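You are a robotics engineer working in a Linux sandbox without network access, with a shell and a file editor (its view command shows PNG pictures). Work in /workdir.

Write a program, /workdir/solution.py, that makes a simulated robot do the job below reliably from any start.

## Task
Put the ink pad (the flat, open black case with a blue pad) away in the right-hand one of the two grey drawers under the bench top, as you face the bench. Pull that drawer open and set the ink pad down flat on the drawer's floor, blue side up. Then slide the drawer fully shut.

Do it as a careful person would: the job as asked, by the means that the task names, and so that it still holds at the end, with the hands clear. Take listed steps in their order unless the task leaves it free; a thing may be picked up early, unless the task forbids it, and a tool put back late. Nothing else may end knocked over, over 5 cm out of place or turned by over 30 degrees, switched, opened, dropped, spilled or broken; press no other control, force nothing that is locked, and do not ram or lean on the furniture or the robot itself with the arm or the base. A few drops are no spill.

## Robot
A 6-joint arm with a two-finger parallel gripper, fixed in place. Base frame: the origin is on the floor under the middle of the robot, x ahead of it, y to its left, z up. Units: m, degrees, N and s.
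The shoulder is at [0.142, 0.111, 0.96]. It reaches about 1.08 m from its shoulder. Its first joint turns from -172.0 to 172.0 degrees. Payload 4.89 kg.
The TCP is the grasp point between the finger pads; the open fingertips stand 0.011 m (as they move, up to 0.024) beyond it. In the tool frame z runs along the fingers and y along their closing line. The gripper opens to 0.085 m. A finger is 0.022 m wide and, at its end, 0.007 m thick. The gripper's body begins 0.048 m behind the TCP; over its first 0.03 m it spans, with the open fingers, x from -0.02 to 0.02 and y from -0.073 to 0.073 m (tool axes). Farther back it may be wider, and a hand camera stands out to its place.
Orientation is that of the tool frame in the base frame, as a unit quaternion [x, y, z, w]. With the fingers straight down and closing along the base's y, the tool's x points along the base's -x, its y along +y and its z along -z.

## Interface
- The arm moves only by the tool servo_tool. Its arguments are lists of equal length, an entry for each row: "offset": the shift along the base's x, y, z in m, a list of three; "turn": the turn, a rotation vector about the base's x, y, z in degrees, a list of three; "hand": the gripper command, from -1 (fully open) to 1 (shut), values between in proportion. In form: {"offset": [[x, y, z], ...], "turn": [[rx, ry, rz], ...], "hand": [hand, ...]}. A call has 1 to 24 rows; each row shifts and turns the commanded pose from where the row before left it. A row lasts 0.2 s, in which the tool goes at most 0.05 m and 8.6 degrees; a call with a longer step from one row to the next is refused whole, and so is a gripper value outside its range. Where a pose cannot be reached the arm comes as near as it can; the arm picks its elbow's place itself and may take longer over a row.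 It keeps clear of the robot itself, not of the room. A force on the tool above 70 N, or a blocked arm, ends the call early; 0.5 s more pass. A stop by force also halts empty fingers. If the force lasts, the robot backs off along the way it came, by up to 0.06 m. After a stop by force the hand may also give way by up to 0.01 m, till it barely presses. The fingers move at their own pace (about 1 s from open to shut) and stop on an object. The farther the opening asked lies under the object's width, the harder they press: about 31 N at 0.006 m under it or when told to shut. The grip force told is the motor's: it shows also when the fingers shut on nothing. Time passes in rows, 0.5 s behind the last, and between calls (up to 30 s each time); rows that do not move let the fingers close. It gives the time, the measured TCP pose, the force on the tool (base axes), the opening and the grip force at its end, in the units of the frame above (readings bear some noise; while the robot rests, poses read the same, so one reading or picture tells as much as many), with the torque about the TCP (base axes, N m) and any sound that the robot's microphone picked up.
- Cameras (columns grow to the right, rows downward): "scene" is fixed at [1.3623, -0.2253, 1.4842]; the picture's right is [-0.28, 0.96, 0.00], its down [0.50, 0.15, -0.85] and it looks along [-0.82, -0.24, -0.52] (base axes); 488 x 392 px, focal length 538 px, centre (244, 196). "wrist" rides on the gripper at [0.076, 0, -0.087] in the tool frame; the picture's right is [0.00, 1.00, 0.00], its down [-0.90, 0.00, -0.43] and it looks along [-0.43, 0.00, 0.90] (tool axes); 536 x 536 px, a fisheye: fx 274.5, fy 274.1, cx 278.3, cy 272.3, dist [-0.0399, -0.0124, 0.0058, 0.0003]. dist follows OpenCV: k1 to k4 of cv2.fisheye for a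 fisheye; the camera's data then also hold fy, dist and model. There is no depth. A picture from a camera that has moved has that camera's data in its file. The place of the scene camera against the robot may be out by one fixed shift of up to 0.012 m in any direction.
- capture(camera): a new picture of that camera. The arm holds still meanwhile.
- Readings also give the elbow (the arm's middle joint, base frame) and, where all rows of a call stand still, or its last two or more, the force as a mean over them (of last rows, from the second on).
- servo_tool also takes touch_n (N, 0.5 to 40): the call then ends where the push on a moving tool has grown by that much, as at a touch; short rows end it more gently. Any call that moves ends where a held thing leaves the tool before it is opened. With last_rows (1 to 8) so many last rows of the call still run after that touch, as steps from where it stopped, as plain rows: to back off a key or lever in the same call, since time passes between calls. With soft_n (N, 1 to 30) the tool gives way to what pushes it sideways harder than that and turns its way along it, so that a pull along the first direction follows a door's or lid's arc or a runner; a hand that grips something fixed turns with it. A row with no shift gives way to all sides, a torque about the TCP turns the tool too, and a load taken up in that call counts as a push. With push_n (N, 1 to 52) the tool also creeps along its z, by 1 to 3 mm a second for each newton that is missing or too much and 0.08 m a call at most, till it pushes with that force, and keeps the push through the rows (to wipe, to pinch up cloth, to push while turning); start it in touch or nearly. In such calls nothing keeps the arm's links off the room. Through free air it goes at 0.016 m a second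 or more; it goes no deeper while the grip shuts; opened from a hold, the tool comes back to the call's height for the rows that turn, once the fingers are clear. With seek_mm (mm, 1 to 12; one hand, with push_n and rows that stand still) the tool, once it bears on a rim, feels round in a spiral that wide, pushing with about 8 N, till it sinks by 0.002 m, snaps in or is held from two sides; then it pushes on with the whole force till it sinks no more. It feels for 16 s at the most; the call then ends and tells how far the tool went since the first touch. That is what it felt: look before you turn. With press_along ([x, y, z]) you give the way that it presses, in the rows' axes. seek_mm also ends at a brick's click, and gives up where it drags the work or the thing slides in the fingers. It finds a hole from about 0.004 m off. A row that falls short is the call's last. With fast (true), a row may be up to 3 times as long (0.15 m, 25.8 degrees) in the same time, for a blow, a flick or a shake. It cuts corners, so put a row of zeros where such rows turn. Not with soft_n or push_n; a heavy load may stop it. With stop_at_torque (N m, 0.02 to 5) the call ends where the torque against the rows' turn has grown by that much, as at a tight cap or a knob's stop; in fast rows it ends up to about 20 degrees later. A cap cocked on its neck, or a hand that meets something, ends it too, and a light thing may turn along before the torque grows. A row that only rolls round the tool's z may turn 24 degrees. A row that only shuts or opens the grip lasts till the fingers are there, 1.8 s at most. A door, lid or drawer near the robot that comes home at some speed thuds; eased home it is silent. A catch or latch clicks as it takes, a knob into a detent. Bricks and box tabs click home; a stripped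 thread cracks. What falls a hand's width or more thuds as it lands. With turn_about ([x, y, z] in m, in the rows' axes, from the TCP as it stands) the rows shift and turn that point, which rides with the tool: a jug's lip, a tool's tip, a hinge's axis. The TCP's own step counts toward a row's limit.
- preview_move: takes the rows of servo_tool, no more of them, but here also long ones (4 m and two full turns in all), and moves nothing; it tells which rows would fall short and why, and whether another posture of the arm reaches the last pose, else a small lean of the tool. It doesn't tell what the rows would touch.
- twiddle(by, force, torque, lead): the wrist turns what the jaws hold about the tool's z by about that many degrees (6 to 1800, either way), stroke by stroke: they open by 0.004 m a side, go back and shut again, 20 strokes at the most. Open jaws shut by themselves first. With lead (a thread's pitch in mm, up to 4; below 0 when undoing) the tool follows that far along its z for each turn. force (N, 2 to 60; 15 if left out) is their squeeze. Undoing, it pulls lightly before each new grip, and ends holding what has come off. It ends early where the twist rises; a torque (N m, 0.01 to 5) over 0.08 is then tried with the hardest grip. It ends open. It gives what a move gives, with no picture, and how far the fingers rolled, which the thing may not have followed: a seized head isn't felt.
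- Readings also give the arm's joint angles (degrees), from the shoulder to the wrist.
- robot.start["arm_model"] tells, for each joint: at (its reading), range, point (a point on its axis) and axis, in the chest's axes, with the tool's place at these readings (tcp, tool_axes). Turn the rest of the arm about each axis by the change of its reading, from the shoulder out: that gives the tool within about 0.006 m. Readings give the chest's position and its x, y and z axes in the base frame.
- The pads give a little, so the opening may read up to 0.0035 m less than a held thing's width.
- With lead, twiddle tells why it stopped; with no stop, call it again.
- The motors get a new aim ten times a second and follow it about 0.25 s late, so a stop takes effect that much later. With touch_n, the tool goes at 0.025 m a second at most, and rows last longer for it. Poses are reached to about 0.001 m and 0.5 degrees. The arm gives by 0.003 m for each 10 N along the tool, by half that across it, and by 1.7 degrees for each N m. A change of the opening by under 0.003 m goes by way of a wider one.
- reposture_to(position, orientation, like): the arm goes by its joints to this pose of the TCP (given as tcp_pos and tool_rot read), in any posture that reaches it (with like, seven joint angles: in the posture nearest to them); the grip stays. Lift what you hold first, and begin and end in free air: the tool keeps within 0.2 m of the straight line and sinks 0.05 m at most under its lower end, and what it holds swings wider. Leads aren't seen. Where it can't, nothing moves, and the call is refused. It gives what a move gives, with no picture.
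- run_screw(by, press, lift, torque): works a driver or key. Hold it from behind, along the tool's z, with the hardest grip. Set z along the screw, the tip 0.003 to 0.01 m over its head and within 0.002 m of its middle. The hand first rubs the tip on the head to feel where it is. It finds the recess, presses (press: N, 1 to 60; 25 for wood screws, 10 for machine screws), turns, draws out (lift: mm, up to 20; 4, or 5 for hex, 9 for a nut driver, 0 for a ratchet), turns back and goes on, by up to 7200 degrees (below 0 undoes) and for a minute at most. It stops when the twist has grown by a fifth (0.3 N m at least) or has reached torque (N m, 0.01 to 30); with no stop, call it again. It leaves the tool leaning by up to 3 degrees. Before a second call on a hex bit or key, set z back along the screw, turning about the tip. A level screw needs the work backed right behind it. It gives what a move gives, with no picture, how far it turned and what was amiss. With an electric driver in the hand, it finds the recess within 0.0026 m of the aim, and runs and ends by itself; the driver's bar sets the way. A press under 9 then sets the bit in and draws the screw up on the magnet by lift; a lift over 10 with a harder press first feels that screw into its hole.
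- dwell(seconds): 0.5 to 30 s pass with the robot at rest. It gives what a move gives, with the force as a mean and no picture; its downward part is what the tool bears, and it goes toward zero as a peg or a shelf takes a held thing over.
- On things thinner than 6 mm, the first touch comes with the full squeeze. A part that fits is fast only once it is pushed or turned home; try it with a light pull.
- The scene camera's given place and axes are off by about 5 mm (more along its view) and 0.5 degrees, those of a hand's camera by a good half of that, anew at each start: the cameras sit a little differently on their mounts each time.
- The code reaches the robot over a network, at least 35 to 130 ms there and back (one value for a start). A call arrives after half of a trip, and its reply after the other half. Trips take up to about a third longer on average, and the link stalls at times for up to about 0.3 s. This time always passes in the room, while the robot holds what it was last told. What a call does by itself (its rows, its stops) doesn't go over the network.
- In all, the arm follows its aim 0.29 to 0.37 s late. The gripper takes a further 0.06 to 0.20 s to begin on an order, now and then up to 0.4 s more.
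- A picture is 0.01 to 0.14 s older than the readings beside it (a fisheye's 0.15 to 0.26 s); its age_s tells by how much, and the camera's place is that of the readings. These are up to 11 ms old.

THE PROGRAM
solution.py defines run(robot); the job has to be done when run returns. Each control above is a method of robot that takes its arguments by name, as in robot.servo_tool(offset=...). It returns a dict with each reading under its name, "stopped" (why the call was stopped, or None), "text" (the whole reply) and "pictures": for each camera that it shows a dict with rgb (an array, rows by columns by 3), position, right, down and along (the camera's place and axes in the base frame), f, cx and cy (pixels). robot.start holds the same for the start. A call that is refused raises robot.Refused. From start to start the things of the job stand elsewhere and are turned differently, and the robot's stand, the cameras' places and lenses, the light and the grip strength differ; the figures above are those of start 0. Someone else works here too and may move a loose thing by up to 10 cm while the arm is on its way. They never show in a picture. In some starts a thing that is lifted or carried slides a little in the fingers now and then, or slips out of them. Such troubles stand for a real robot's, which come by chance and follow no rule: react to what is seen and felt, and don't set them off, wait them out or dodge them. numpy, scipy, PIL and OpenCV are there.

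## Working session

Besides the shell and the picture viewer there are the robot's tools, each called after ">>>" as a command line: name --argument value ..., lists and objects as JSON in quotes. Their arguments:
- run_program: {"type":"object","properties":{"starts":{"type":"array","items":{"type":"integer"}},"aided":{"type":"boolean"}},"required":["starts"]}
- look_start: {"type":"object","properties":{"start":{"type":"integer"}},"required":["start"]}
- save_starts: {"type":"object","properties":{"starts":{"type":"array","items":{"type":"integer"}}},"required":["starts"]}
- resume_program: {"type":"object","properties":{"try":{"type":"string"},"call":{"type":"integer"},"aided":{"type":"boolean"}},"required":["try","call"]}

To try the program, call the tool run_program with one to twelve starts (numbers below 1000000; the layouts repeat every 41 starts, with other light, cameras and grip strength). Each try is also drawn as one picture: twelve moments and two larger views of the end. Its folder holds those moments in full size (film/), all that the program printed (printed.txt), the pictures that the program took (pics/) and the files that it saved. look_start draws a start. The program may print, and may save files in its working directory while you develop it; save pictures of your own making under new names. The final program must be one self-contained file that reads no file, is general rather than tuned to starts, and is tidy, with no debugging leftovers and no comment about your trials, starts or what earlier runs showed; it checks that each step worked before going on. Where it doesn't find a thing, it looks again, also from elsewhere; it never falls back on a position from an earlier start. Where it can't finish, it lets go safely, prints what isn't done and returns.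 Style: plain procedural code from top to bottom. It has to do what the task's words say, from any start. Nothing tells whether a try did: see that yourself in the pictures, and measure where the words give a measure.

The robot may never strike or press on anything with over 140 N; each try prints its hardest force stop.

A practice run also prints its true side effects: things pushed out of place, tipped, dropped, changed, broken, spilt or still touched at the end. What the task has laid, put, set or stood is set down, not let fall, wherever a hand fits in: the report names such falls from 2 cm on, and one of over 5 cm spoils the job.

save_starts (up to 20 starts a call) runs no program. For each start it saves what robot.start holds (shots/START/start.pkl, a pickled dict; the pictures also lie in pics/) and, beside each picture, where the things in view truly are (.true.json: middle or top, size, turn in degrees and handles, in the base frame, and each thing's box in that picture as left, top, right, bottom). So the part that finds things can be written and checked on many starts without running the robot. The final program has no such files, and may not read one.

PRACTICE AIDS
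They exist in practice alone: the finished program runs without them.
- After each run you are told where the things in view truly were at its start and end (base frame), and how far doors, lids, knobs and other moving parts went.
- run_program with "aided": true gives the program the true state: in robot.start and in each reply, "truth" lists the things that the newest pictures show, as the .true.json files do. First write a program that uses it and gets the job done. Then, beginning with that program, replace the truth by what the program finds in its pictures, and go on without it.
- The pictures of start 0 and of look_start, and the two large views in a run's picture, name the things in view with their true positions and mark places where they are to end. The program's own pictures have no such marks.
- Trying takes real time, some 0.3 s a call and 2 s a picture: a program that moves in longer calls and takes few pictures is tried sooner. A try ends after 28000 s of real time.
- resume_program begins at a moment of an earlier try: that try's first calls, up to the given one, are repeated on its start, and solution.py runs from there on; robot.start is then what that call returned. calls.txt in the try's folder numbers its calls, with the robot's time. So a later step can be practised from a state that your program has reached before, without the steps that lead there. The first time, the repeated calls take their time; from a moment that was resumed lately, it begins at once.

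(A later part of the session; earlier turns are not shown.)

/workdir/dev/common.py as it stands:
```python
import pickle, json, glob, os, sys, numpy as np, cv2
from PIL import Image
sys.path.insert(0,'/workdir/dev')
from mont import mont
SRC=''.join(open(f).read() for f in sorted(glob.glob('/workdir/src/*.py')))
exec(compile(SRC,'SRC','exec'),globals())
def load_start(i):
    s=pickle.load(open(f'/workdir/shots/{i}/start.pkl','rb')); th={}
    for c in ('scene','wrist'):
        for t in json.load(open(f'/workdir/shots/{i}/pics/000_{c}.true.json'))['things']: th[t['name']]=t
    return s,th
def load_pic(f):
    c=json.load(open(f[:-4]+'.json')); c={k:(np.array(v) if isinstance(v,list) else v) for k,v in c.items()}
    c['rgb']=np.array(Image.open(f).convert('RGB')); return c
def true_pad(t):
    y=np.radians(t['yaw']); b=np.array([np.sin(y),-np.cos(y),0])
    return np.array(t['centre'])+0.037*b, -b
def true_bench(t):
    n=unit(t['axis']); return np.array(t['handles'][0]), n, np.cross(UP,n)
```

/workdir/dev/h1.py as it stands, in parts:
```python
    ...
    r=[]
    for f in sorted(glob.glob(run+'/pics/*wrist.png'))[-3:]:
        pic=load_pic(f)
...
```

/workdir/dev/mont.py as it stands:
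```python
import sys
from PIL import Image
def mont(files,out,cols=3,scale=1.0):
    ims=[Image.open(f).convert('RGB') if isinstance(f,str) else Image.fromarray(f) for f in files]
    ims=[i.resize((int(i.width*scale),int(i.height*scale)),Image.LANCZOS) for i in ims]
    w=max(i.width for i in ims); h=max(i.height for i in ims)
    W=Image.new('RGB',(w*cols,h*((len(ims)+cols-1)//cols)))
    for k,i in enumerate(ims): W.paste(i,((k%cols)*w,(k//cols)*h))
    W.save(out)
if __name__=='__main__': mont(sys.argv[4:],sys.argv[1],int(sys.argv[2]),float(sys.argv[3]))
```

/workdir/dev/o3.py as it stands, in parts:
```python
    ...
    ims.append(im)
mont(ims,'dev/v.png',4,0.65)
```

>>> run_program --starts '[410,411,412,413,414,415,416,417,418,419,420,421]'

```text
start 410: the program ran to its end; ended at 134 s after 65 calls; force stops 0; side effects: none; picture: runs/030_start410/film.png
truly, at the start (base frame, m): right bench drawer middle [0.611, -0.872, 0.691], slid to 0.0 (shut 0.0, open 0.38); ink pad middle [0.52, -0.8, 0.858], turned 9.0 degrees
truly, at the end (base frame, m): right bench drawer middle [0.611, -0.872, 0.691], slid to 0.0 (shut 0.0, open 0.38)
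truly, parts that move: right bench drawer slides from 0 (shut) to 380 (open) mm: 0 at the start, 0 to 318.5 on the way, 0 at the end
The ink pad lies in the right-hand drawer, and the drawer is shut.

start 411: the program ran to its end; ended at 126 s after 65 calls; force stops 0; side effects: none; picture: runs/030_start411/film.png
truly, at the start (base frame, m): right bench drawer middle [0.661, -0.822, 0.691], slid to 0.0 (shut 0.0, open 0.38); ink pad middle [0.514, -0.771, 0.858], turned -1.0 degrees
truly, at the end (base frame, m): right bench drawer middle [0.661, -0.822, 0.691], slid to 0.0 (shut 0.0, open 0.38)
truly, parts that move: right bench drawer slides from 0 (shut) to 380 (open) mm: 0 at the start, 0 to 318.7 on the way, 0 at the end
The ink pad lies in the right-hand drawer, and the drawer is shut.

start 412: the program ran to its end; ended at 104 s after 52 calls; force stops 0; side effects: none; picture: runs/030_start412/film.png
truly, at the start (base frame, m): right bench drawer middle [0.661, -0.822, 0.691], slid to 0.0 (shut 0.0, open 0.38); ink pad middle [0.616, -0.728, 0.858], turned -127.0 degrees
truly, at the end (base frame, m): right bench drawer middle [0.661, -0.822, 0.691], slid to 0.0 (shut 0.0, open 0.38)
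truly, parts that move: right bench drawer slides from 0 (shut) to 380 (open) mm: 0 at the start, 0 to 317.3 on the way, 0 at the end
The ink pad lies in the right-hand drawer, and the drawer is shut.

start 413: the program ran to its end; ended at 98 s after 52 calls; force stops 0; side effects: none; picture: runs/030_start413/film.png
truly, at the start (base frame, m): right bench drawer middle [1.049, -0.114, 0.691], slid to 0.0 (shut 0.0, open 0.38); ink pad middle [0.905, -0.188, 0.858], turned 153.0 degrees
truly, at the end (base frame, m): right bench drawer middle [1.049, -0.114, 0.691], slid to 0.0 (shut 0.0, open 0.38)
truly, parts that move: right bench drawer slides from 0 (shut) to 380 (open) mm: 0 at the start, 0 to 318.8 on the way, 0 at the end
The ink pad lies in the right-hand drawer, and the drawer is shut.

start 414: the program ran to its end; ended at 112 s after 55 calls; force stops 0; side effects: none; picture: runs/030_start414/film.png
truly, at the start (base frame, m): right bench drawer middle [0.611, -0.822, 0.691], slid to 0.0 (shut 0.0, open 0.38); ink pad middle [0.508, -0.742, 0.858], turned 8.0 degrees
truly, at the end (base frame, m): right bench drawer middle [0.611, -0.822, 0.691], slid to -0.0 (shut 0.0, open 0.38)
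truly, parts that move: right bench drawer slides from 0 (shut) to 380 (open) mm: 0 at the start, 0 to 320.2 on the way, -0 at the end
The ink pad lies in the right-hand drawer, and the drawer is shut.

start 415: the program ran to its end; ended at 102 s after 54 calls; force stops 0; side effects: none; picture: runs/030_start415/film.png
truly, at the start (base frame, m): right bench drawer middle [1.085, -0.149, 0.691], slid to 0.0 (shut 0.0, open 0.38); ink pad middle [0.986, -0.136, 0.858], turned -130.0 degrees
truly, at the end (base frame, m): right bench drawer middle [1.085, -0.149, 0.691], slid to 0.0 (shut 0.0, open 0.38)
truly, parts that move: right bench drawer slides from 0 (shut) to 380 (open) mm: 0 at the start, 0 to 319.2 on the way, 0 at the end
The ink pad lies in the right-hand drawer, and the drawer is shut.

start 416: the program ran to its end; ended at 132 s after 65 calls; force stops 0; side effects: none; picture: runs/030_start416/film.png
truly, at the start (base frame, m): right bench drawer middle [0.661, -0.823, 0.691], slid to 0.0 (shut 0.0, open 0.38); ink pad middle [0.617, -0.783, 0.858], turned -168.0 degrees
truly, at the end (base frame, m): right bench drawer middle [0.661, -0.823, 0.691], slid to 0.0 (shut 0.0, open 0.38)
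truly, parts that move: right bench drawer slides from 0 (shut) to 380 (open) mm: 0 at the start, 0 to 319.1 on the way, 0 at the end
The ink pad lies in the right-hand drawer, and the drawer is shut.

start 417: the program ran to its end; ended at 100 s after 52 calls; force stops 0; side effects: none; picture: runs/030_start417/film.png
truly, at the start (base frame, m): right bench drawer middle [1.049, -0.184, 0.691], slid to 0.0 (shut 0.0, open 0.38); ink pad middle [0.937, -0.139, 0.858], turned 153.0 degrees
truly, at the end (base frame, m): right bench drawer middle [1.049, -0.184, 0.691], slid to 0.0 (shut 0.0, open 0.38)
truly, parts that move: right bench drawer slides from 0 (shut) to 380 (open) mm: 0 at the start, 0 to 319.7 on the way, 0 at the end
The ink pad lies in the right-hand drawer, and the drawer is shut.

start 418: the program ran to its end; ended at 104 s after 52 calls; force stops 0; side effects: none; picture: runs/030_start418/film.png
truly, at the start (base frame, m): right bench drawer middle [0.979, -0.185, 0.691], slid to 0.0 (shut 0.0, open 0.38); ink pad middle [0.815, -0.239, 0.858], turned -4.0 degrees
truly, at the end (base frame, m): right bench drawer middle [0.979, -0.185, 0.691], slid to 0.0 (shut 0.0, open 0.38)
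truly, parts that move: right bench drawer slides from 0 (shut) to 380 (open) mm: 0 at the start, 0 to 318.9 on the way, 0 at the end
The ink pad lies in the right-hand drawer, and the drawer is shut.

start 419: the program ran to its end; ended at 106 s after 54 calls; force stops 0; side effects: none; picture: runs/030_start419/film.png
truly, at the start (base frame, m): right bench drawer middle [0.611, -0.822, 0.691], slid to 0.0 (shut 0.0, open 0.38); ink pad middle [0.46, -0.742, 0.858], turned -179.0 degrees
truly, at the end (base frame, m): right bench drawer middle [0.611, -0.822, 0.691], slid to 0.0 (shut 0.0, open 0.38)
truly, parts that move: right bench drawer slides from 0 (shut) to 380 (open) mm: 0 at the start, 0 to 319.8 on the way, 0 at the end
The ink pad lies in the right-hand drawer, and the drawer is shut.

start 420: the program ran to its end; ended at 122 s after 63 calls; force stops 0; side effects: none; picture: runs/030_start420/film.png
truly, at the start (base frame, m): right bench drawer middle [0.611, -0.822, 0.691], slid to 0.0 (shut 0.0, open 0.38); ink pad middle [0.529, -0.765, 0.858], turned 69.0 degrees
truly, at the end (base frame, m): right bench drawer middle [0.611, -0.822, 0.691], slid to 0.0 (shut 0.0, open 0.38)
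truly, parts that move: right bench drawer slides from 0 (shut) to 380 (open) mm: 0 at the start, 0 to 319 on the way, 0 at the end
The ink pad lies in the right-hand drawer, and the drawer is shut.

start 421: the program ran to its end; ended at 108 s after 52 calls; force stops 0; side effects: none; picture: runs/030_start421/film.png
truly, at the start (base frame, m): right bench drawer middle [0.561, -0.822, 0.691], slid to 0.0 (shut 0.0, open 0.38); ink pad middle [0.401, -0.759, 0.858], turned -116.0 degrees
truly, at the end (base frame, m): right bench drawer middle [0.561, -0.822, 0.691], slid to 0.0 (shut 0.0, open 0.38)
truly, parts that move: right bench drawer slides from 0 (shut) to 380 (open) mm: 0 at the start, 0 to 318.5 on the way, 0 at the end
The ink pad lies in the right-hand drawer, and the drawer is shut.
```

```bash
cd /workdir && cat > dev/last.py <<'EOF'
from common import *
ims=[]
for run in sorted(sum((glob.glob(f'runs/{a}_*') for a in sys.argv[1:]),[]),key=lambda s:int(s.split('start')[1])):
    f=sorted(glob.glob(run+'/pics/*wrist.png'))[-1]
    im=np.array(Image.open(f).convert('RGB'))[:400].copy()
    cv2.putText(im,run.split('start')[1],(5,30),0,1,(255,255,0),2); ims.append(im)
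mont(ims,'dev/v.png',6 if len(ims)>12 else 4,0.42 if len(ims)>12 else 0.55)
EOF
python3 dev/last.py 030
```

```text
(no output)
```

View /workdir/dev/v.png

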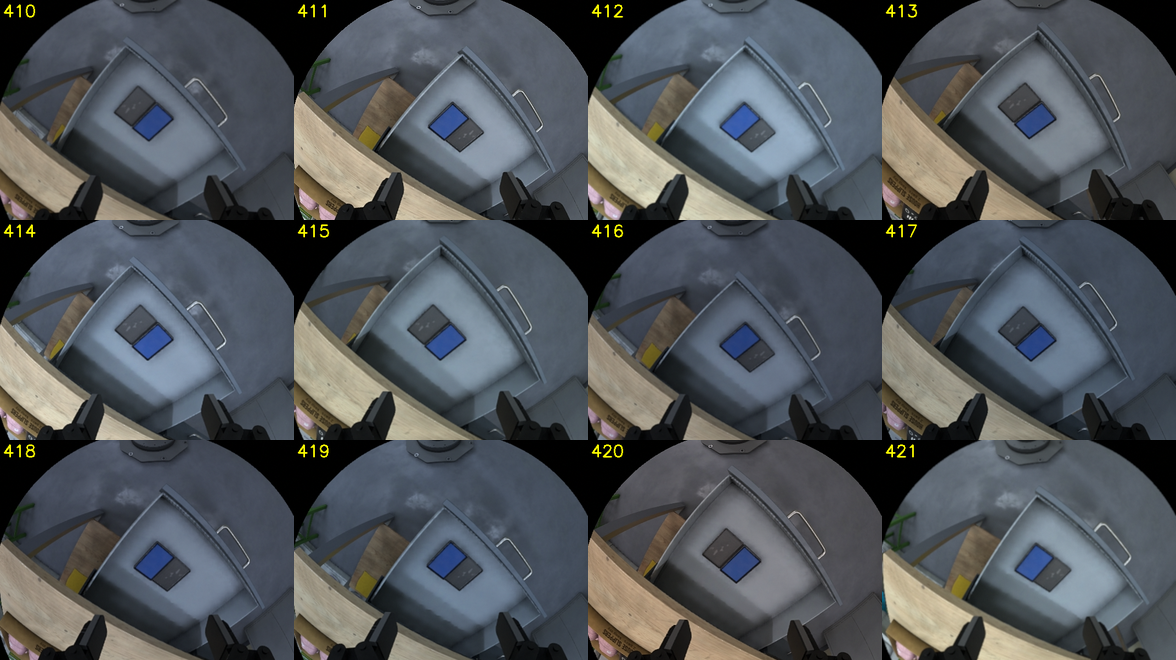

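>>> run_program --starts '[422,423,424,425,426,427,428,429,430,431,432,433]'

```text
start 422: the program ran to its end; ended at 128 s after 73 calls; force stops 0; side effects: none; picture: runs/031_start422/film.png
truly, at the start (base frame, m): right bench drawer middle [0.943, -0.149, 0.691], slid to 0.0 (shut 0.0, open 0.38); ink pad middle [0.799, -0.218, 0.858], turned 15.0 degrees
truly, at the end (base frame, m): right bench drawer middle [0.943, -0.149, 0.691], slid to 0.0 (shut 0.0, open 0.38)
truly, parts that move: right bench drawer slides from 0 (shut) to 380 (open) mm: 0 at the start, 0 to 318.6 on the way, 0 at the end
The ink pad slid in the fingers and is set down for a new grip.
The ink pad lies in the right-hand drawer, and the drawer is shut.

start 423: the program ran to its end; ended at 109 s after 53 calls; force stops 0; side effects: none; picture: runs/031_start423/film.png
truly, at the start (base frame, m): right bench drawer middle [0.561, -0.772, 0.691], slid to 0.0 (shut 0.0, open 0.38); ink pad middle [0.472, -0.652, 0.858], turned 59.0 degrees
truly, at the end (base frame, m): right bench drawer middle [0.561, -0.772, 0.691], slid to -0.0 (shut 0.0, open 0.38)
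truly, parts that move: right bench drawer slides from 0 (shut) to 380 (open) mm: 0 at the start, 0 to 319.9 on the way, -0 at the end
The ink pad lies in the right-hand drawer, and the drawer is shut.

start 424: the program ran to its end; ended at 106 s after 54 calls; force stops 0; side effects: none; picture: runs/031_start424/film.png
truly, at the start (base frame, m): right bench drawer middle [0.611, -0.872, 0.691], slid to 0.0 (shut 0.0, open 0.38); ink pad middle [0.442, -0.844, 0.858], turned -177.0 degrees
truly, at the end (base frame, m): right bench drawer middle [0.611, -0.872, 0.691], slid to 0.0 (shut 0.0, open 0.38)
truly, parts that move: right bench drawer slides from 0 (shut) to 380 (open) mm: 0 at the start, 0 to 318.9 on the way, 0 at the end
The ink pad lies in the right-hand drawer, and the drawer is shut.

start 425: the program ran to its end; ended at 140 s after 71 calls; force stops 0; side effects: none; picture: runs/031_start425/film.png
truly, at the start (base frame, m): right bench drawer middle [0.611, -0.822, 0.691], slid to 0.0 (shut 0.0, open 0.38); ink pad middle [0.519, -0.807, 0.858], turned 161.0 degrees
truly, at the end (base frame, m): right bench drawer middle [0.611, -0.822, 0.691], slid to 0.0 (shut 0.0, open 0.38)
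truly, parts that move: right bench drawer slides from 0 (shut) to 380 (open) mm: 0 at the start, 0 to 319.3 on the way, 0 at the end
The ink pad lies in the right-hand drawer, and the drawer is shut.

start 426: the program ran to its end; ended at 129 s after 65 calls; force stops 0; side effects: none; picture: runs/031_start426/film.png
truly, at the start (base frame, m): right bench drawer middle [0.561, -0.822, 0.691], slid to 0.0 (shut 0.0, open 0.38); ink pad middle [0.547, -0.816, 0.858], turned -172.0 degrees
truly, at the end (base frame, m): right bench drawer middle [0.561, -0.822, 0.691], slid to -0.0 (shut 0.0, open 0.38)
truly, parts that move: right bench drawer slides from 0 (shut) to 380 (open) mm: 0 at the start, 0 to 319.2 on the way, -0 at the end
The ink pad lies in the right-hand drawer, and the drawer is shut.

start 427: the program ran to its end; ended at 126 s after 63 calls; force stops 0; side effects: none; picture: runs/031_start427/film.png
truly, at the start (base frame, m): right bench drawer middle [0.611, -0.872, 0.691], slid to 0.0 (shut 0.0, open 0.38); ink pad middle [0.44, -0.83, 0.858], turned 82.0 degrees
truly, at the end (base frame, m): right bench drawer middle [0.611, -0.872, 0.691], slid to 0.0 (shut 0.0, open 0.38)
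truly, parts that move: right bench drawer slides from 0 (shut) to 380 (open) mm: 0 at the start, 0 to 319.4 on the way, 0 at the end
The ink pad lies in the right-hand drawer, and the drawer is shut.

start 428: the program ran to its end; ended at 124 s after 63 calls; force stops 0; side effects: none; picture: runs/031_start428/film.png
truly, at the start (base frame, m): right bench drawer middle [0.611, -0.872, 0.691], slid to 0.0 (shut 0.0, open 0.38); ink pad middle [0.534, -0.841, 0.858], turned -94.0 degrees
truly, at the end (base frame, m): right bench drawer middle [0.611, -0.872, 0.691], slid to 0.0 (shut 0.0, open 0.38)
truly, parts that move: right bench drawer slides from 0 (shut) to 380 (open) mm: 0 at the start, 0 to 319 on the way, 0 at the end
The ink pad lies in the right-hand drawer, and the drawer is shut.

start 429: the program ran to its end; ended at 132 s after 66 calls; force stops 0; side effects: none; picture: runs/031_start429/film.png
truly, at the start (base frame, m): right bench drawer middle [0.611, -0.822, 0.691], slid to 0.0 (shut 0.0, open 0.38); ink pad middle [0.607, -0.75, 0.858], turned -145.0 degrees
truly, at the end (base frame, m): right bench drawer middle [0.611, -0.822, 0.691], slid to -0.0 (shut 0.0, open 0.38)
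truly, parts that move: right bench drawer slides from 0 (shut) to 380 (open) mm: 0 at the start, 0 to 318 on the way, -0 at the end
The ink pad lies in the right-hand drawer, and the drawer is shut.

start 430: the program ran to its end; ended at 102 s after 52 calls; force stops 0; side effects: none; picture: runs/031_start430/film.png
truly, at the start (base frame, m): right bench drawer middle [0.561, -0.822, 0.691], slid to 0.0 (shut 0.0, open 0.38); ink pad middle [0.489, -0.797, 0.858], turned -118.0 degrees
truly, at the end (base frame, m): right bench drawer middle [0.561, -0.822, 0.691], slid to -0.0 (shut 0.0, open 0.38)
truly, parts that move: right bench drawer slides from 0 (shut) to 380 (open) mm: 0 at the start, 0 to 319.7 on the way, -0 at the end
The ink pad lies in the right-hand drawer, and the drawer is shut.

start 431: the program ran to its end; ended at 105 s after 52 calls; force stops 0; side effects: none; picture: runs/031_start431/film.png
truly, at the start (base frame, m): right bench drawer middle [0.661, -0.823, 0.691], slid to 0.0 (shut 0.0, open 0.38); ink pad middle [0.527, -0.773, 0.858], turned -138.0 degrees
truly, at the end (base frame, m): right bench drawer middle [0.661, -0.823, 0.691], slid to -0.0 (shut 0.0, open 0.38)
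truly, parts that move: right bench drawer slides from 0 (shut) to 380 (open) mm: 0 at the start, 0 to 320.5 on the way, -0 at the end
The ink pad lies in the right-hand drawer, and the drawer is shut.

start 432: the program ran to its end; ended at 122 s after 65 calls; force stops 0; side effects: none; picture: runs/031_start432/film.png
truly, at the start (base frame, m): right bench drawer middle [0.661, -0.823, 0.691], slid to 0.0 (shut 0.0, open 0.38); ink pad middle [0.552, -0.779, 0.858], turned -36.0 degrees
truly, at the end (base frame, m): right bench drawer middle [0.661, -0.823, 0.691], slid to 0.0 (shut 0.0, open 0.38)
truly, parts that move: right bench drawer slides from 0 (shut) to 380 (open) mm: 0 at the start, 0 to 318.9 on the way, 0 at the end
The ink pad lies in the right-hand drawer, and the drawer is shut.

start 433: the program ran to its end; ended at 124 s after 70 calls; force stops 0; side effects: none; picture: runs/031_start433/film.png
truly, at the start (base frame, m): right bench drawer middle [1.049, -0.185, 0.691], slid to 0.0 (shut 0.0, open 0.38); ink pad middle [0.943, -0.229, 0.858], turned 179.0 degrees
truly, at the end (base frame, m): right bench drawer middle [1.049, -0.185, 0.691], slid to 0.0 (shut 0.0, open 0.38)
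truly, parts that move: right bench drawer slides from 0 (shut) to 380 (open) mm: 0 at the start, 0 to 318.6 on the way, 0 at the end
The ink pad slid in the fingers and is set down for a new grip.
The ink pad lies in the right-hand drawer, and the drawer is shut.
```

>>> run_program --starts '[434,435,436,437,438,439,440,441,442,443,444,445]'

```text
start 434: the program ran to its end; ended at 117 s after 61 calls; force stops 0; side effects: none; picture: runs/032_start434/film.png
truly, at the start (base frame, m): right bench drawer middle [0.561, -0.772, 0.691], slid to 0.0 (shut 0.0, open 0.38); ink pad middle [0.473, -0.758, 0.858], turned -94.0 degrees
truly, at the end (base frame, m): right bench drawer middle [0.561, -0.772, 0.691], slid to -0.0 (shut 0.0, open 0.38)
truly, parts that move: right bench drawer slides from 0 (shut) to 380 (open) mm: 0 at the start, 0 to 317.5 on the way, -0 at the end
The ink pad lies in the right-hand drawer, and the drawer is shut.

start 435: the program ran to its end; ended at 125 s after 63 calls; force stops 0; side effects: none; picture: runs/032_start435/film.png
truly, at the start (base frame, m): right bench drawer middle [0.661, -0.822, 0.691], slid to 0.0 (shut 0.0, open 0.38); ink pad middle [0.532, -0.813, 0.858], turned 114.0 degrees
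truly, at the end (base frame, m): right bench drawer middle [0.661, -0.822, 0.691], slid to -0.0 (shut 0.0, open 0.38)
truly, parts that move: right bench drawer slides from 0 (shut) to 380 (open) mm: 0 at the start, 0 to 318.5 on the way, -0 at the end
The ink pad lies in the right-hand drawer, and the drawer is shut.

start 436: the program ran to its end; ended at 103 s after 52 calls; force stops 0; side effects: none; picture: runs/032_start436/film.png
truly, at the start (base frame, m): right bench drawer middle [0.611, -0.772, 0.691], slid to 0.0 (shut 0.0, open 0.38); ink pad middle [0.574, -0.672, 0.858], turned -110.0 degrees
truly, at the end (base frame, m): right bench drawer middle [0.611, -0.772, 0.691], slid to -0.0 (shut 0.0, open 0.38)
truly, parts that move: right bench drawer slides from 0 (shut) to 380 (open) mm: 0 at the start, 0 to 318 on the way, -0 at the end
The ink pad lies in the right-hand drawer, and the drawer is shut.

start 437: the program ran to its end; ended at 138 s after 67 calls; force stops 0; side effects: none; picture: runs/032_start437/film.png
truly, at the start (base frame, m): right bench drawer middle [1.085, -0.149, 0.691], slid to 0.0 (shut 0.0, open 0.38); ink pad middle [1.026, -0.182, 0.858], turned 136.0 degrees
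truly, at the end (base frame, m): right bench drawer middle [1.085, -0.149, 0.691], slid to -0.0 (shut 0.0, open 0.38)
truly, parts that move: right bench drawer slides from 0 (shut) to 380 (open) mm: 0 at the start, 0 to 318 on the way, -0 at the end
The ink pad lies in the right-hand drawer, and the drawer is shut.

start 438: the program ran to its end; ended at 106 s after 54 calls; force stops 0; side effects: none; picture: runs/032_start438/film.png
truly, at the start (base frame, m): right bench drawer middle [1.049, -0.114, 0.691], slid to 0.0 (shut 0.0, open 0.38); ink pad middle [0.94, -0.198, 0.858], turned -159.0 degrees
truly, at the end (base frame, m): right bench drawer middle [1.049, -0.114, 0.691], slid to -0.0 (shut 0.0, open 0.38)
truly, parts that move: right bench drawer slides from 0 (shut) to 380 (open) mm: 0 at the start, 0 to 318.5 on the way, -0 at the end
The ink pad lies in the right-hand drawer, and the drawer is shut.

start 439: the program ran to its end; ended at 137 s after 71 calls; force stops 0; side effects: none; picture: runs/032_start439/film.png
truly, at the start (base frame, m): right bench drawer middle [0.611, -0.772, 0.691], slid to 0.0 (shut 0.0, open 0.38); ink pad middle [0.561, -0.657, 0.858], turned 7.0 degrees
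truly, at the end (base frame, m): right bench drawer middle [0.611, -0.772, 0.691], slid to 0.0 (shut 0.0, open 0.38)
truly, parts that move: right bench drawer slides from 0 (shut) to 380 (open) mm: 0 at the start, 0 to 318.2 on the way, 0 at the end
The ink pad lies in the right-hand drawer, and the drawer is shut.

start 440: the program ran to its end; ended at 128 s after 64 calls; force stops 0; side effects: none; picture: runs/032_start440/film.png
truly, at the start (base frame, m): right bench drawer middle [1.049, -0.184, 0.691], slid to 0.0 (shut 0.0, open 0.38); ink pad middle [1.036, -0.17, 0.858], turned -40.0 degrees
truly, at the end (base frame, m): right bench drawer middle [1.049, -0.184, 0.691], slid to 0.0 (shut 0.0, open 0.38)
truly, parts that move: right bench drawer slides from 0 (shut) to 380 (open) mm: 0 at the start, 0 to 320.6 on the way, 0 at the end
The ink pad lies in the right-hand drawer, and the drawer is shut.

start 441: the program ran to its end; ended at 152 s after 72 calls; force stops 0; side effects: none; picture: runs/032_start441/film.png
truly, at the start (base frame, m): right bench drawer middle [0.611, -0.822, 0.691], slid to 0.0 (shut 0.0, open 0.38); ink pad middle [0.551, -0.812, 0.858], turned -116.0 degrees
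truly, at the end (base frame, m): right bench drawer middle [0.611, -0.822, 0.691], slid to -0.0 (shut 0.0, open 0.38)
truly, parts that move: right bench drawer slides from 0 (shut) to 380 (open) mm: 0 at the start, 0 to 319.8 on the way, -0 at the end
The ink pad lies in the right-hand drawer, and the drawer is shut.

start 442: the program ran to its end; ended at 108 s after 55 calls; force stops 0; side effects: none; picture: runs/032_start442/film.png
truly, at the start (base frame, m): right bench drawer middle [0.561, -0.823, 0.691], slid to 0.0 (shut 0.0, open 0.38); ink pad middle [0.367, -0.816, 0.858], turned 127.0 degrees
truly, at the end (base frame, m): right bench drawer middle [0.561, -0.823, 0.691], slid to 0.0 (shut 0.0, open 0.38)
truly, parts that move: right bench drawer slides from 0 (shut) to 380 (open) mm: 0 at the start, 0 to 318.5 on the way, 0 at the end
The ink pad lies in the right-hand drawer, and the drawer is shut.

start 443: the program ran to its end; ended at 110 s after 58 calls; force stops 0; side effects: none; picture: runs/032_start443/film.png
truly, at the start (base frame, m): right bench drawer middle [0.622, -0.589, 0.691], slid to 0.0 (shut 0.0, open 0.38); ink pad middle [0.567, -0.618, 0.858], turned -145.0 degrees
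truly, at the end (base frame, m): right bench drawer middle [0.622, -0.589, 0.691], slid to -0.0 (shut 0.0, open 0.38)
truly, parts that move: right bench drawer slides from 0 (shut) to 380 (open) mm: 0 at the start, 0 to 317.5 on the way, -0 at the end
The ink pad lies in the right-hand drawer, and the drawer is shut.

start 444: the program ran to its end; ended at 104 s after 54 calls; force stops 0; side effects: none; picture: runs/032_start444/film.png
truly, at the start (base frame, m): right bench drawer middle [1.014, -0.361, 0.691], slid to 0.0 (shut 0.0, open 0.38); ink pad middle [0.872, -0.333, 0.858], turned -152.0 degrees
truly, at the end (base frame, m): right bench drawer middle [1.014, -0.361, 0.691], slid to -0.0 (shut 0.0, open 0.38)
truly, parts that move: right bench drawer slides from 0 (shut) to 380 (open) mm: 0 at the start, 0 to 318.8 on the way, -0 at the end
The ink pad lies in the right-hand drawer, and the drawer is shut.

start 445: the program ran to its end; ended at 192 s after 111 calls; force stops 0; side effects: none; picture: runs/032_start445/film.png
truly, at the start (base frame, m): right bench drawer middle [0.611, -0.823, 0.691], slid to 0.0 (shut 0.0, open 0.38); ink pad middle [0.423, -0.754, 0.858], turned 138.0 degrees
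truly, at the end (base frame, m): right bench drawer middle [0.611, -0.823, 0.691], slid to 0.0 (shut 0.0, open 0.38)
truly, parts that move: right bench drawer slides from 0 (shut) to 380 (open) mm: 0 at the start, 0 to 319.2 on the way, 0 at the end
The ink pad slid in the fingers and is set down for a new grip.
The ink pad slipped out of the fingers.
The ink pad slid in the fingers and is set down for a new grip.
The ink pad lies in the right-hand drawer, and the drawer is shut.
```

>>> run_program --starts '[446,447,448,449,450,1003,1058,1124,1217,1309,1466,1591]'

```text
start 446: the program ran to its end; ended at 109 s after 54 calls; force stops 0; side effects: none; picture: runs/033_start446/film.png
truly, at the start (base frame, m): right bench drawer middle [1.014, -0.149, 0.691], slid to 0.0 (shut 0.0, open 0.38); ink pad middle [0.93, -0.202, 0.858], turned -152.0 degrees
truly, at the end (base frame, m): right bench drawer middle [1.014, -0.149, 0.691], slid to -0.0 (shut 0.0, open 0.38)
truly, parts that move: right bench drawer slides from 0 (shut) to 380 (open) mm: 0 at the start, 0 to 318.9 on the way, -0 at the end
The ink pad lies in the right-hand drawer, and the drawer is shut.

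start 447: the program ran to its end; ended at 114 s after 56 calls; force stops 0; side effects: none; picture: runs/033_start447/film.png
truly, at the start (base frame, m): right bench drawer middle [0.661, -0.872, 0.691], slid to 0.0 (shut 0.0, open 0.38); ink pad middle [0.48, -0.816, 0.858], turned 151.0 degrees
truly, at the end (base frame, m): right bench drawer middle [0.661, -0.872, 0.691], slid to -0.0 (shut 0.0, open 0.38)
truly, parts that move: right bench drawer slides from 0 (shut) to 380 (open) mm: 0 at the start, 0 to 318.4 on the way, -0 at the end
The ink pad lies in the right-hand drawer, and the drawer is shut.

start 448: the program ran to its end; ended at 354 s after 175 calls; force stops 0; side effects: none; picture: runs/033_start448/film.png
truly, at the start (base frame, m): right bench drawer middle [0.943, -0.22, 0.691], slid to 0.0 (shut 0.0, open 0.38); ink pad middle [0.849, -0.268, 0.858], turned -52.0 degrees
truly, at the end (base frame, m): right bench drawer middle [0.943, -0.22, 0.691], slid to 0.0 (shut 0.0, open 0.38)
truly, parts that move: right bench drawer slides from 0 (shut) to 380 (open) mm: 0 at the start, 0 to 318.9 on the way, 0 at the end
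The ink pad slipped out of the fingers.
The ink pad slipped out of the fingers.
The ink pad lies blue side down in the drawer and is turned over.
The ink pad lies in the right-hand drawer, and the drawer is shut.

start 449: the program ran to its end; ended at 104 s after 52 calls; force stops 0; side effects: none; picture: runs/033_start449/film.png
truly, at the start (base frame, m): right bench drawer middle [0.611, -0.822, 0.691], slid to 0.0 (shut 0.0, open 0.38); ink pad middle [0.458, -0.754, 0.858], turned 53.0 degrees
truly, at the end (base frame, m): right bench drawer middle [0.611, -0.822, 0.691], slid to 0.0 (shut 0.0, open 0.38)
truly, parts that move: right bench drawer slides from 0 (shut) to 380 (open) mm: 0 at the start, 0 to 319.6 on the way, 0 at the end
The ink pad lies in the right-hand drawer, and the drawer is shut.

start 450: the program ran to its end; ended at 119 s after 58 calls; force stops 0; side effects: none; picture: runs/033_start450/film.png
truly, at the start (base frame, m): right bench drawer middle [0.661, -0.873, 0.691], slid to 0.0 (shut 0.0, open 0.38); ink pad middle [0.518, -0.851, 0.858], turned 176.0 degrees
truly, at the end (base frame, m): right bench drawer middle [0.661, -0.873, 0.691], slid to 0.0 (shut 0.0, open 0.38)
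truly, parts that move: right bench drawer slides from 0 (shut) to 380 (open) mm: 0 at the start, 0 to 318.4 on the way, 0 at the end
The ink pad lies in the right-hand drawer, and the drawer is shut.

start 1003: the program ran to its end; ended at 132 s after 65 calls; force stops 0; side effects: none; picture: runs/033_start1003/film.png
truly, at the start (base frame, m): right bench drawer middle [0.611, -0.822, 0.691], slid to 0.0 (shut 0.0, open 0.38); ink pad middle [0.607, -0.75, 0.858], turned -145.0 degrees
truly, at the end (base frame, m): right bench drawer middle [0.611, -0.822, 0.691], slid to 0.0 (shut 0.0, open 0.38)
truly, parts that move: right bench drawer slides from 0 (shut) to 380 (open) mm: 0 at the start, 0 to 319.3 on the way, 0 at the end
The ink pad lies in the right-hand drawer, and the drawer is shut.

start 1058: the program ran to its end; ended at 111 s after 58 calls; force stops 0; side effects: none; picture: runs/033_start1058/film.png
truly, at the start (base frame, m): right bench drawer middle [0.622, -0.589, 0.691], slid to 0.0 (shut 0.0, open 0.38); ink pad middle [0.567, -0.618, 0.858], turned -145.0 degrees
truly, at the end (base frame, m): right bench drawer middle [0.622, -0.589, 0.691], slid to -0.0 (shut 0.0, open 0.38)
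truly, parts that move: right bench drawer slides from 0 (shut) to 380 (open) mm: 0 at the start, 0 to 318.4 on the way, -0 at the end
The ink pad lies in the right-hand drawer, and the drawer is shut.

start 1124: the program ran to its end; ended at 144 s after 76 calls; force stops 0; side effects: none; picture: runs/033_start1124/film.png
truly, at the start (base frame, m): right bench drawer middle [0.611, -0.873, 0.691], slid to 0.0 (shut 0.0, open 0.38); ink pad middle [0.44, -0.83, 0.858], turned 82.0 degrees
truly, at the end (base frame, m): right bench drawer middle [0.611, -0.873, 0.691], slid to 0.0 (shut 0.0, open 0.38)
truly, parts that move: right bench drawer slides from 0 (shut) to 380 (open) mm: 0 at the start, 0 to 319.5 on the way, 0 at the end
The ink pad slipped out of the fingers.
The ink pad lies in the right-hand drawer, and the drawer is shut.

start 1217: the program ran to its end; ended at 108 s after 54 calls; force stops 0; side effects: none; picture: runs/033_start1217/film.png
truly, at the start (base frame, m): right bench drawer middle [1.049, -0.114, 0.691], slid to 0.0 (shut 0.0, open 0.38); ink pad middle [0.94, -0.198, 0.858], turned -159.0 degrees
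truly, at the end (base frame, m): right bench drawer middle [1.049, -0.114, 0.691], slid to 0.0 (shut 0.0, open 0.38)
truly, parts that move: right bench drawer slides from 0 (shut) to 380 (open) mm: 0 at the start, 0 to 318.6 on the way, 0 at the end
The ink pad lies in the right-hand drawer, and the drawer is shut.

start 1309: the program ran to its end; ended at 111 s after 60 calls; force stops 0; side effects: none; picture: runs/033_start1309/film.png
truly, at the start (base frame, m): right bench drawer middle [0.943, -0.22, 0.691], slid to 0.0 (shut 0.0, open 0.38); ink pad middle [0.849, -0.268, 0.858], turned -52.0 degrees
truly, at the end (base frame, m): right bench drawer middle [0.943, -0.22, 0.691], slid to -0.0 (shut 0.0, open 0.38)
truly, parts that move: right bench drawer slides from 0 (shut) to 380 (open) mm: 0 at the start, 0 to 320 on the way, -0 at the end
The ink pad lies in the right-hand drawer, and the drawer is shut.

start 1466: the program ran to its end; ended at 128 s after 63 calls; force stops 0; side effects: none; picture: runs/033_start1466/film.png
truly, at the start (base frame, m): right bench drawer middle [0.611, -0.822, 0.691], slid to 0.0 (shut 0.0, open 0.38); ink pad middle [0.551, -0.812, 0.858], turned -116.0 degrees
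truly, at the end (base frame, m): right bench drawer middle [0.611, -0.822, 0.691], slid to 0.0 (shut 0.0, open 0.38)
truly, parts that move: right bench drawer slides from 0 (shut) to 380 (open) mm: 0 at the start, 0 to 319.5 on the way, 0 at the end
The ink pad lies in the right-hand drawer, and the drawer is shut.

start 1591: the program ran to its end; ended at 116 s after 66 calls; force stops 0; side effects: none; picture: runs/033_start1591/film.png
truly, at the start (base frame, m): right bench drawer middle [0.622, -0.589, 0.691], slid to 0.0 (shut 0.0, open 0.38); ink pad middle [0.567, -0.618, 0.858], turned -145.0 degrees
truly, at the end (base frame, m): right bench drawer middle [0.622, -0.589, 0.691], slid to 0.0 (shut 0.0, open 0.38)
truly, parts that move: right bench drawer slides from 0 (shut) to 380 (open) mm: 0 at the start, 0 to 319.2 on the way, 0 at the end
The ink pad lies in the right-hand drawer, and the drawer is shut.
```

```bash
cd /workdir && python3 dev/last.py 031 032 033; cmp solution.py dev/clean_v2.py && echo same
```

```text
same
```

View /workdir/dev/v.png

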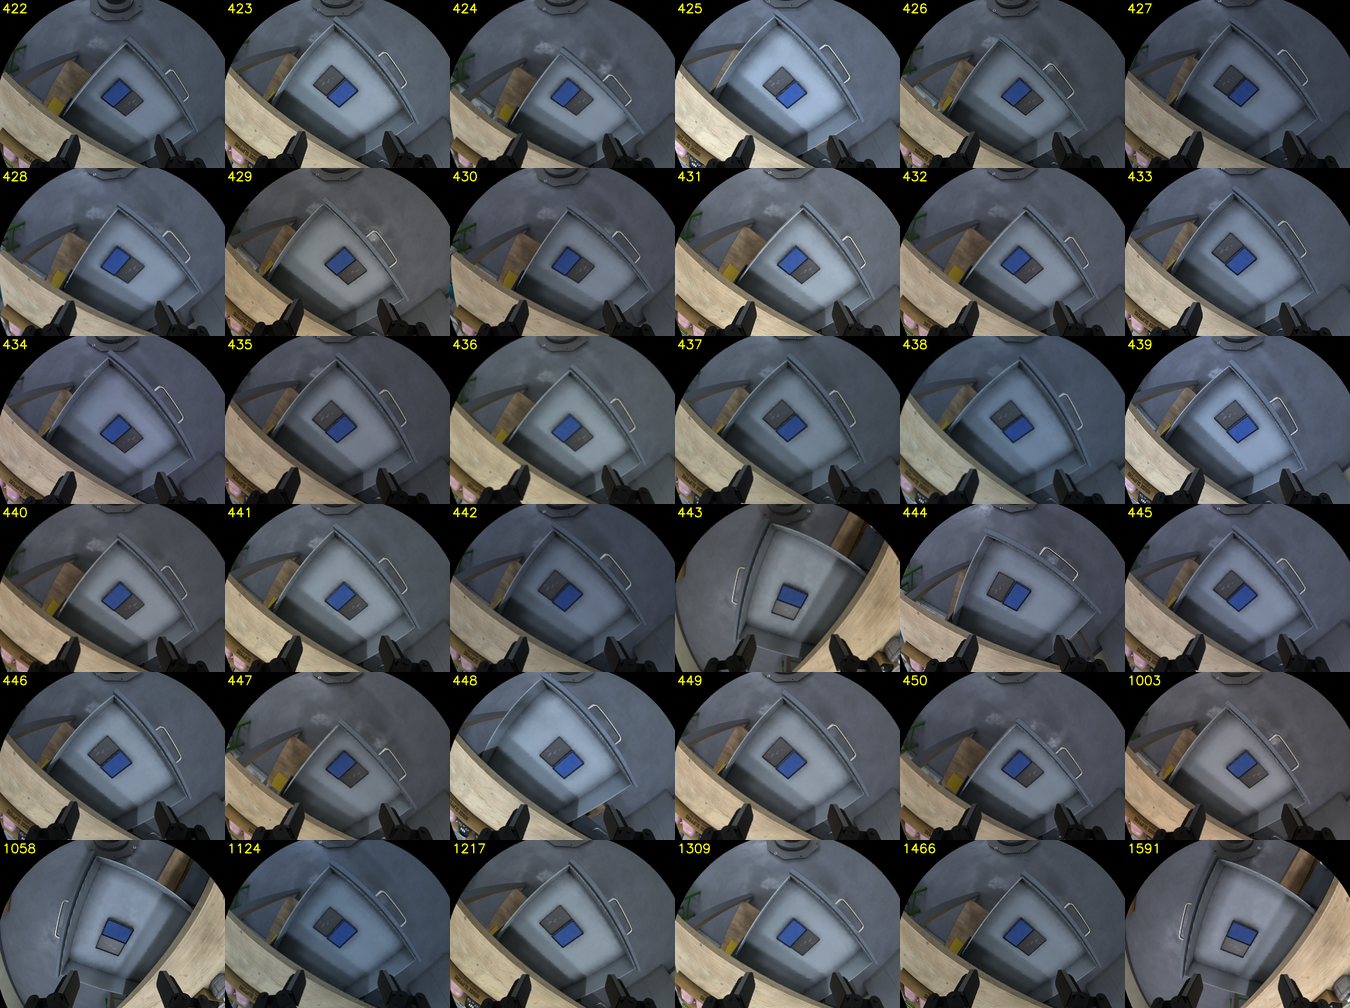

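View /workdir/runs/033_start448/film.png

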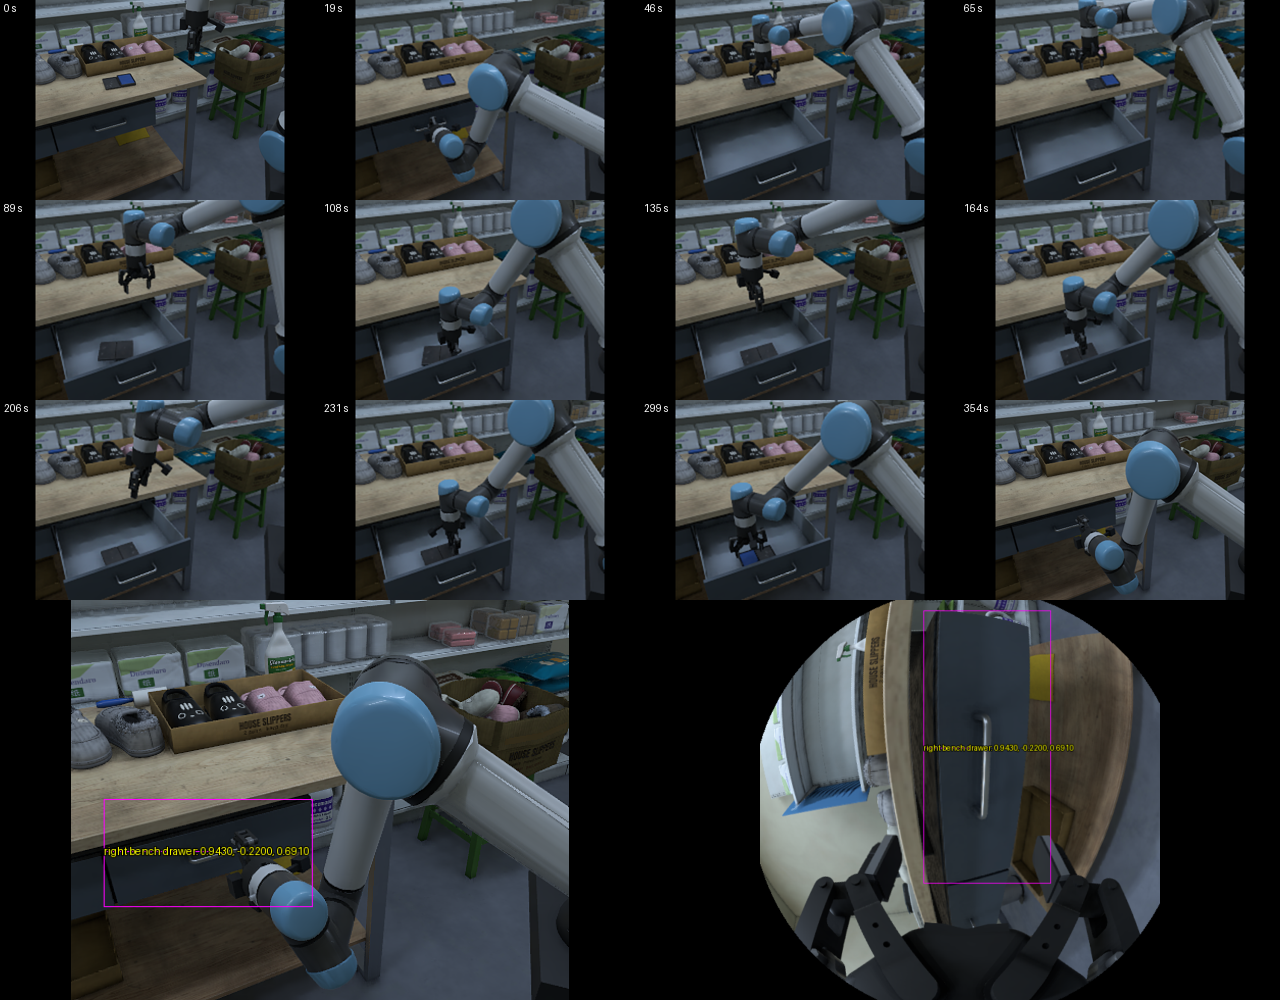

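```bash
cd /workdir && grep -l "slid in" runs/03[0-3]_*/printed.txt; echo; grep -c "slipped" runs/03[0-3]_*/printed.txt | grep -v ":0"; grep -l "Not done" runs/03[0-3]_*/printed.txt; grep -n "^#\|  # " solution.py; wc -l solution.py
```

```text
runs/031_start422/printed.txt
runs/031_start433/printed.txt
runs/032_start445/printed.txt

runs/032_start445/printed.txt:1
runs/033_start1124/printed.txt:1
runs/033_start448/printed.txt:2
15:# The robot (m, s). A TIP is how far the fingertips stand beyond the TCP; FORK is a part-open hand.
16:# HAND_OUTLINE bounds the knuckles, camera, plug and wrist, in tool axes.
25:# The bench and its drawers (m). FREE_DEPTH is the clear strip of the top along its front edge;
26:# FRONT_HEIGHT is that of a drawer's front over its floor; PULL is how far the drawer is drawn out.
32:# The ink pad (m). Its two halves, the base with the blue pad and the lid, lie side by side.
59:# ---------------------------------------------------------------- cameras
126:# ---------------------------------------------------------------- seeing the ink pad
213:# ---------------------------------------------------------------- seeing the bench
331:# ---------------------------------------------------------------- the arm
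503:# ---------------------------------------------------------------- the drawer
665:# ---------------------------------------------------------------- the ink pad
972:# ---------------------------------------------------------------- an ink pad that has fallen blue side down
1081:# ---------------------------------------------------------------- the job
1134 solution.py
```

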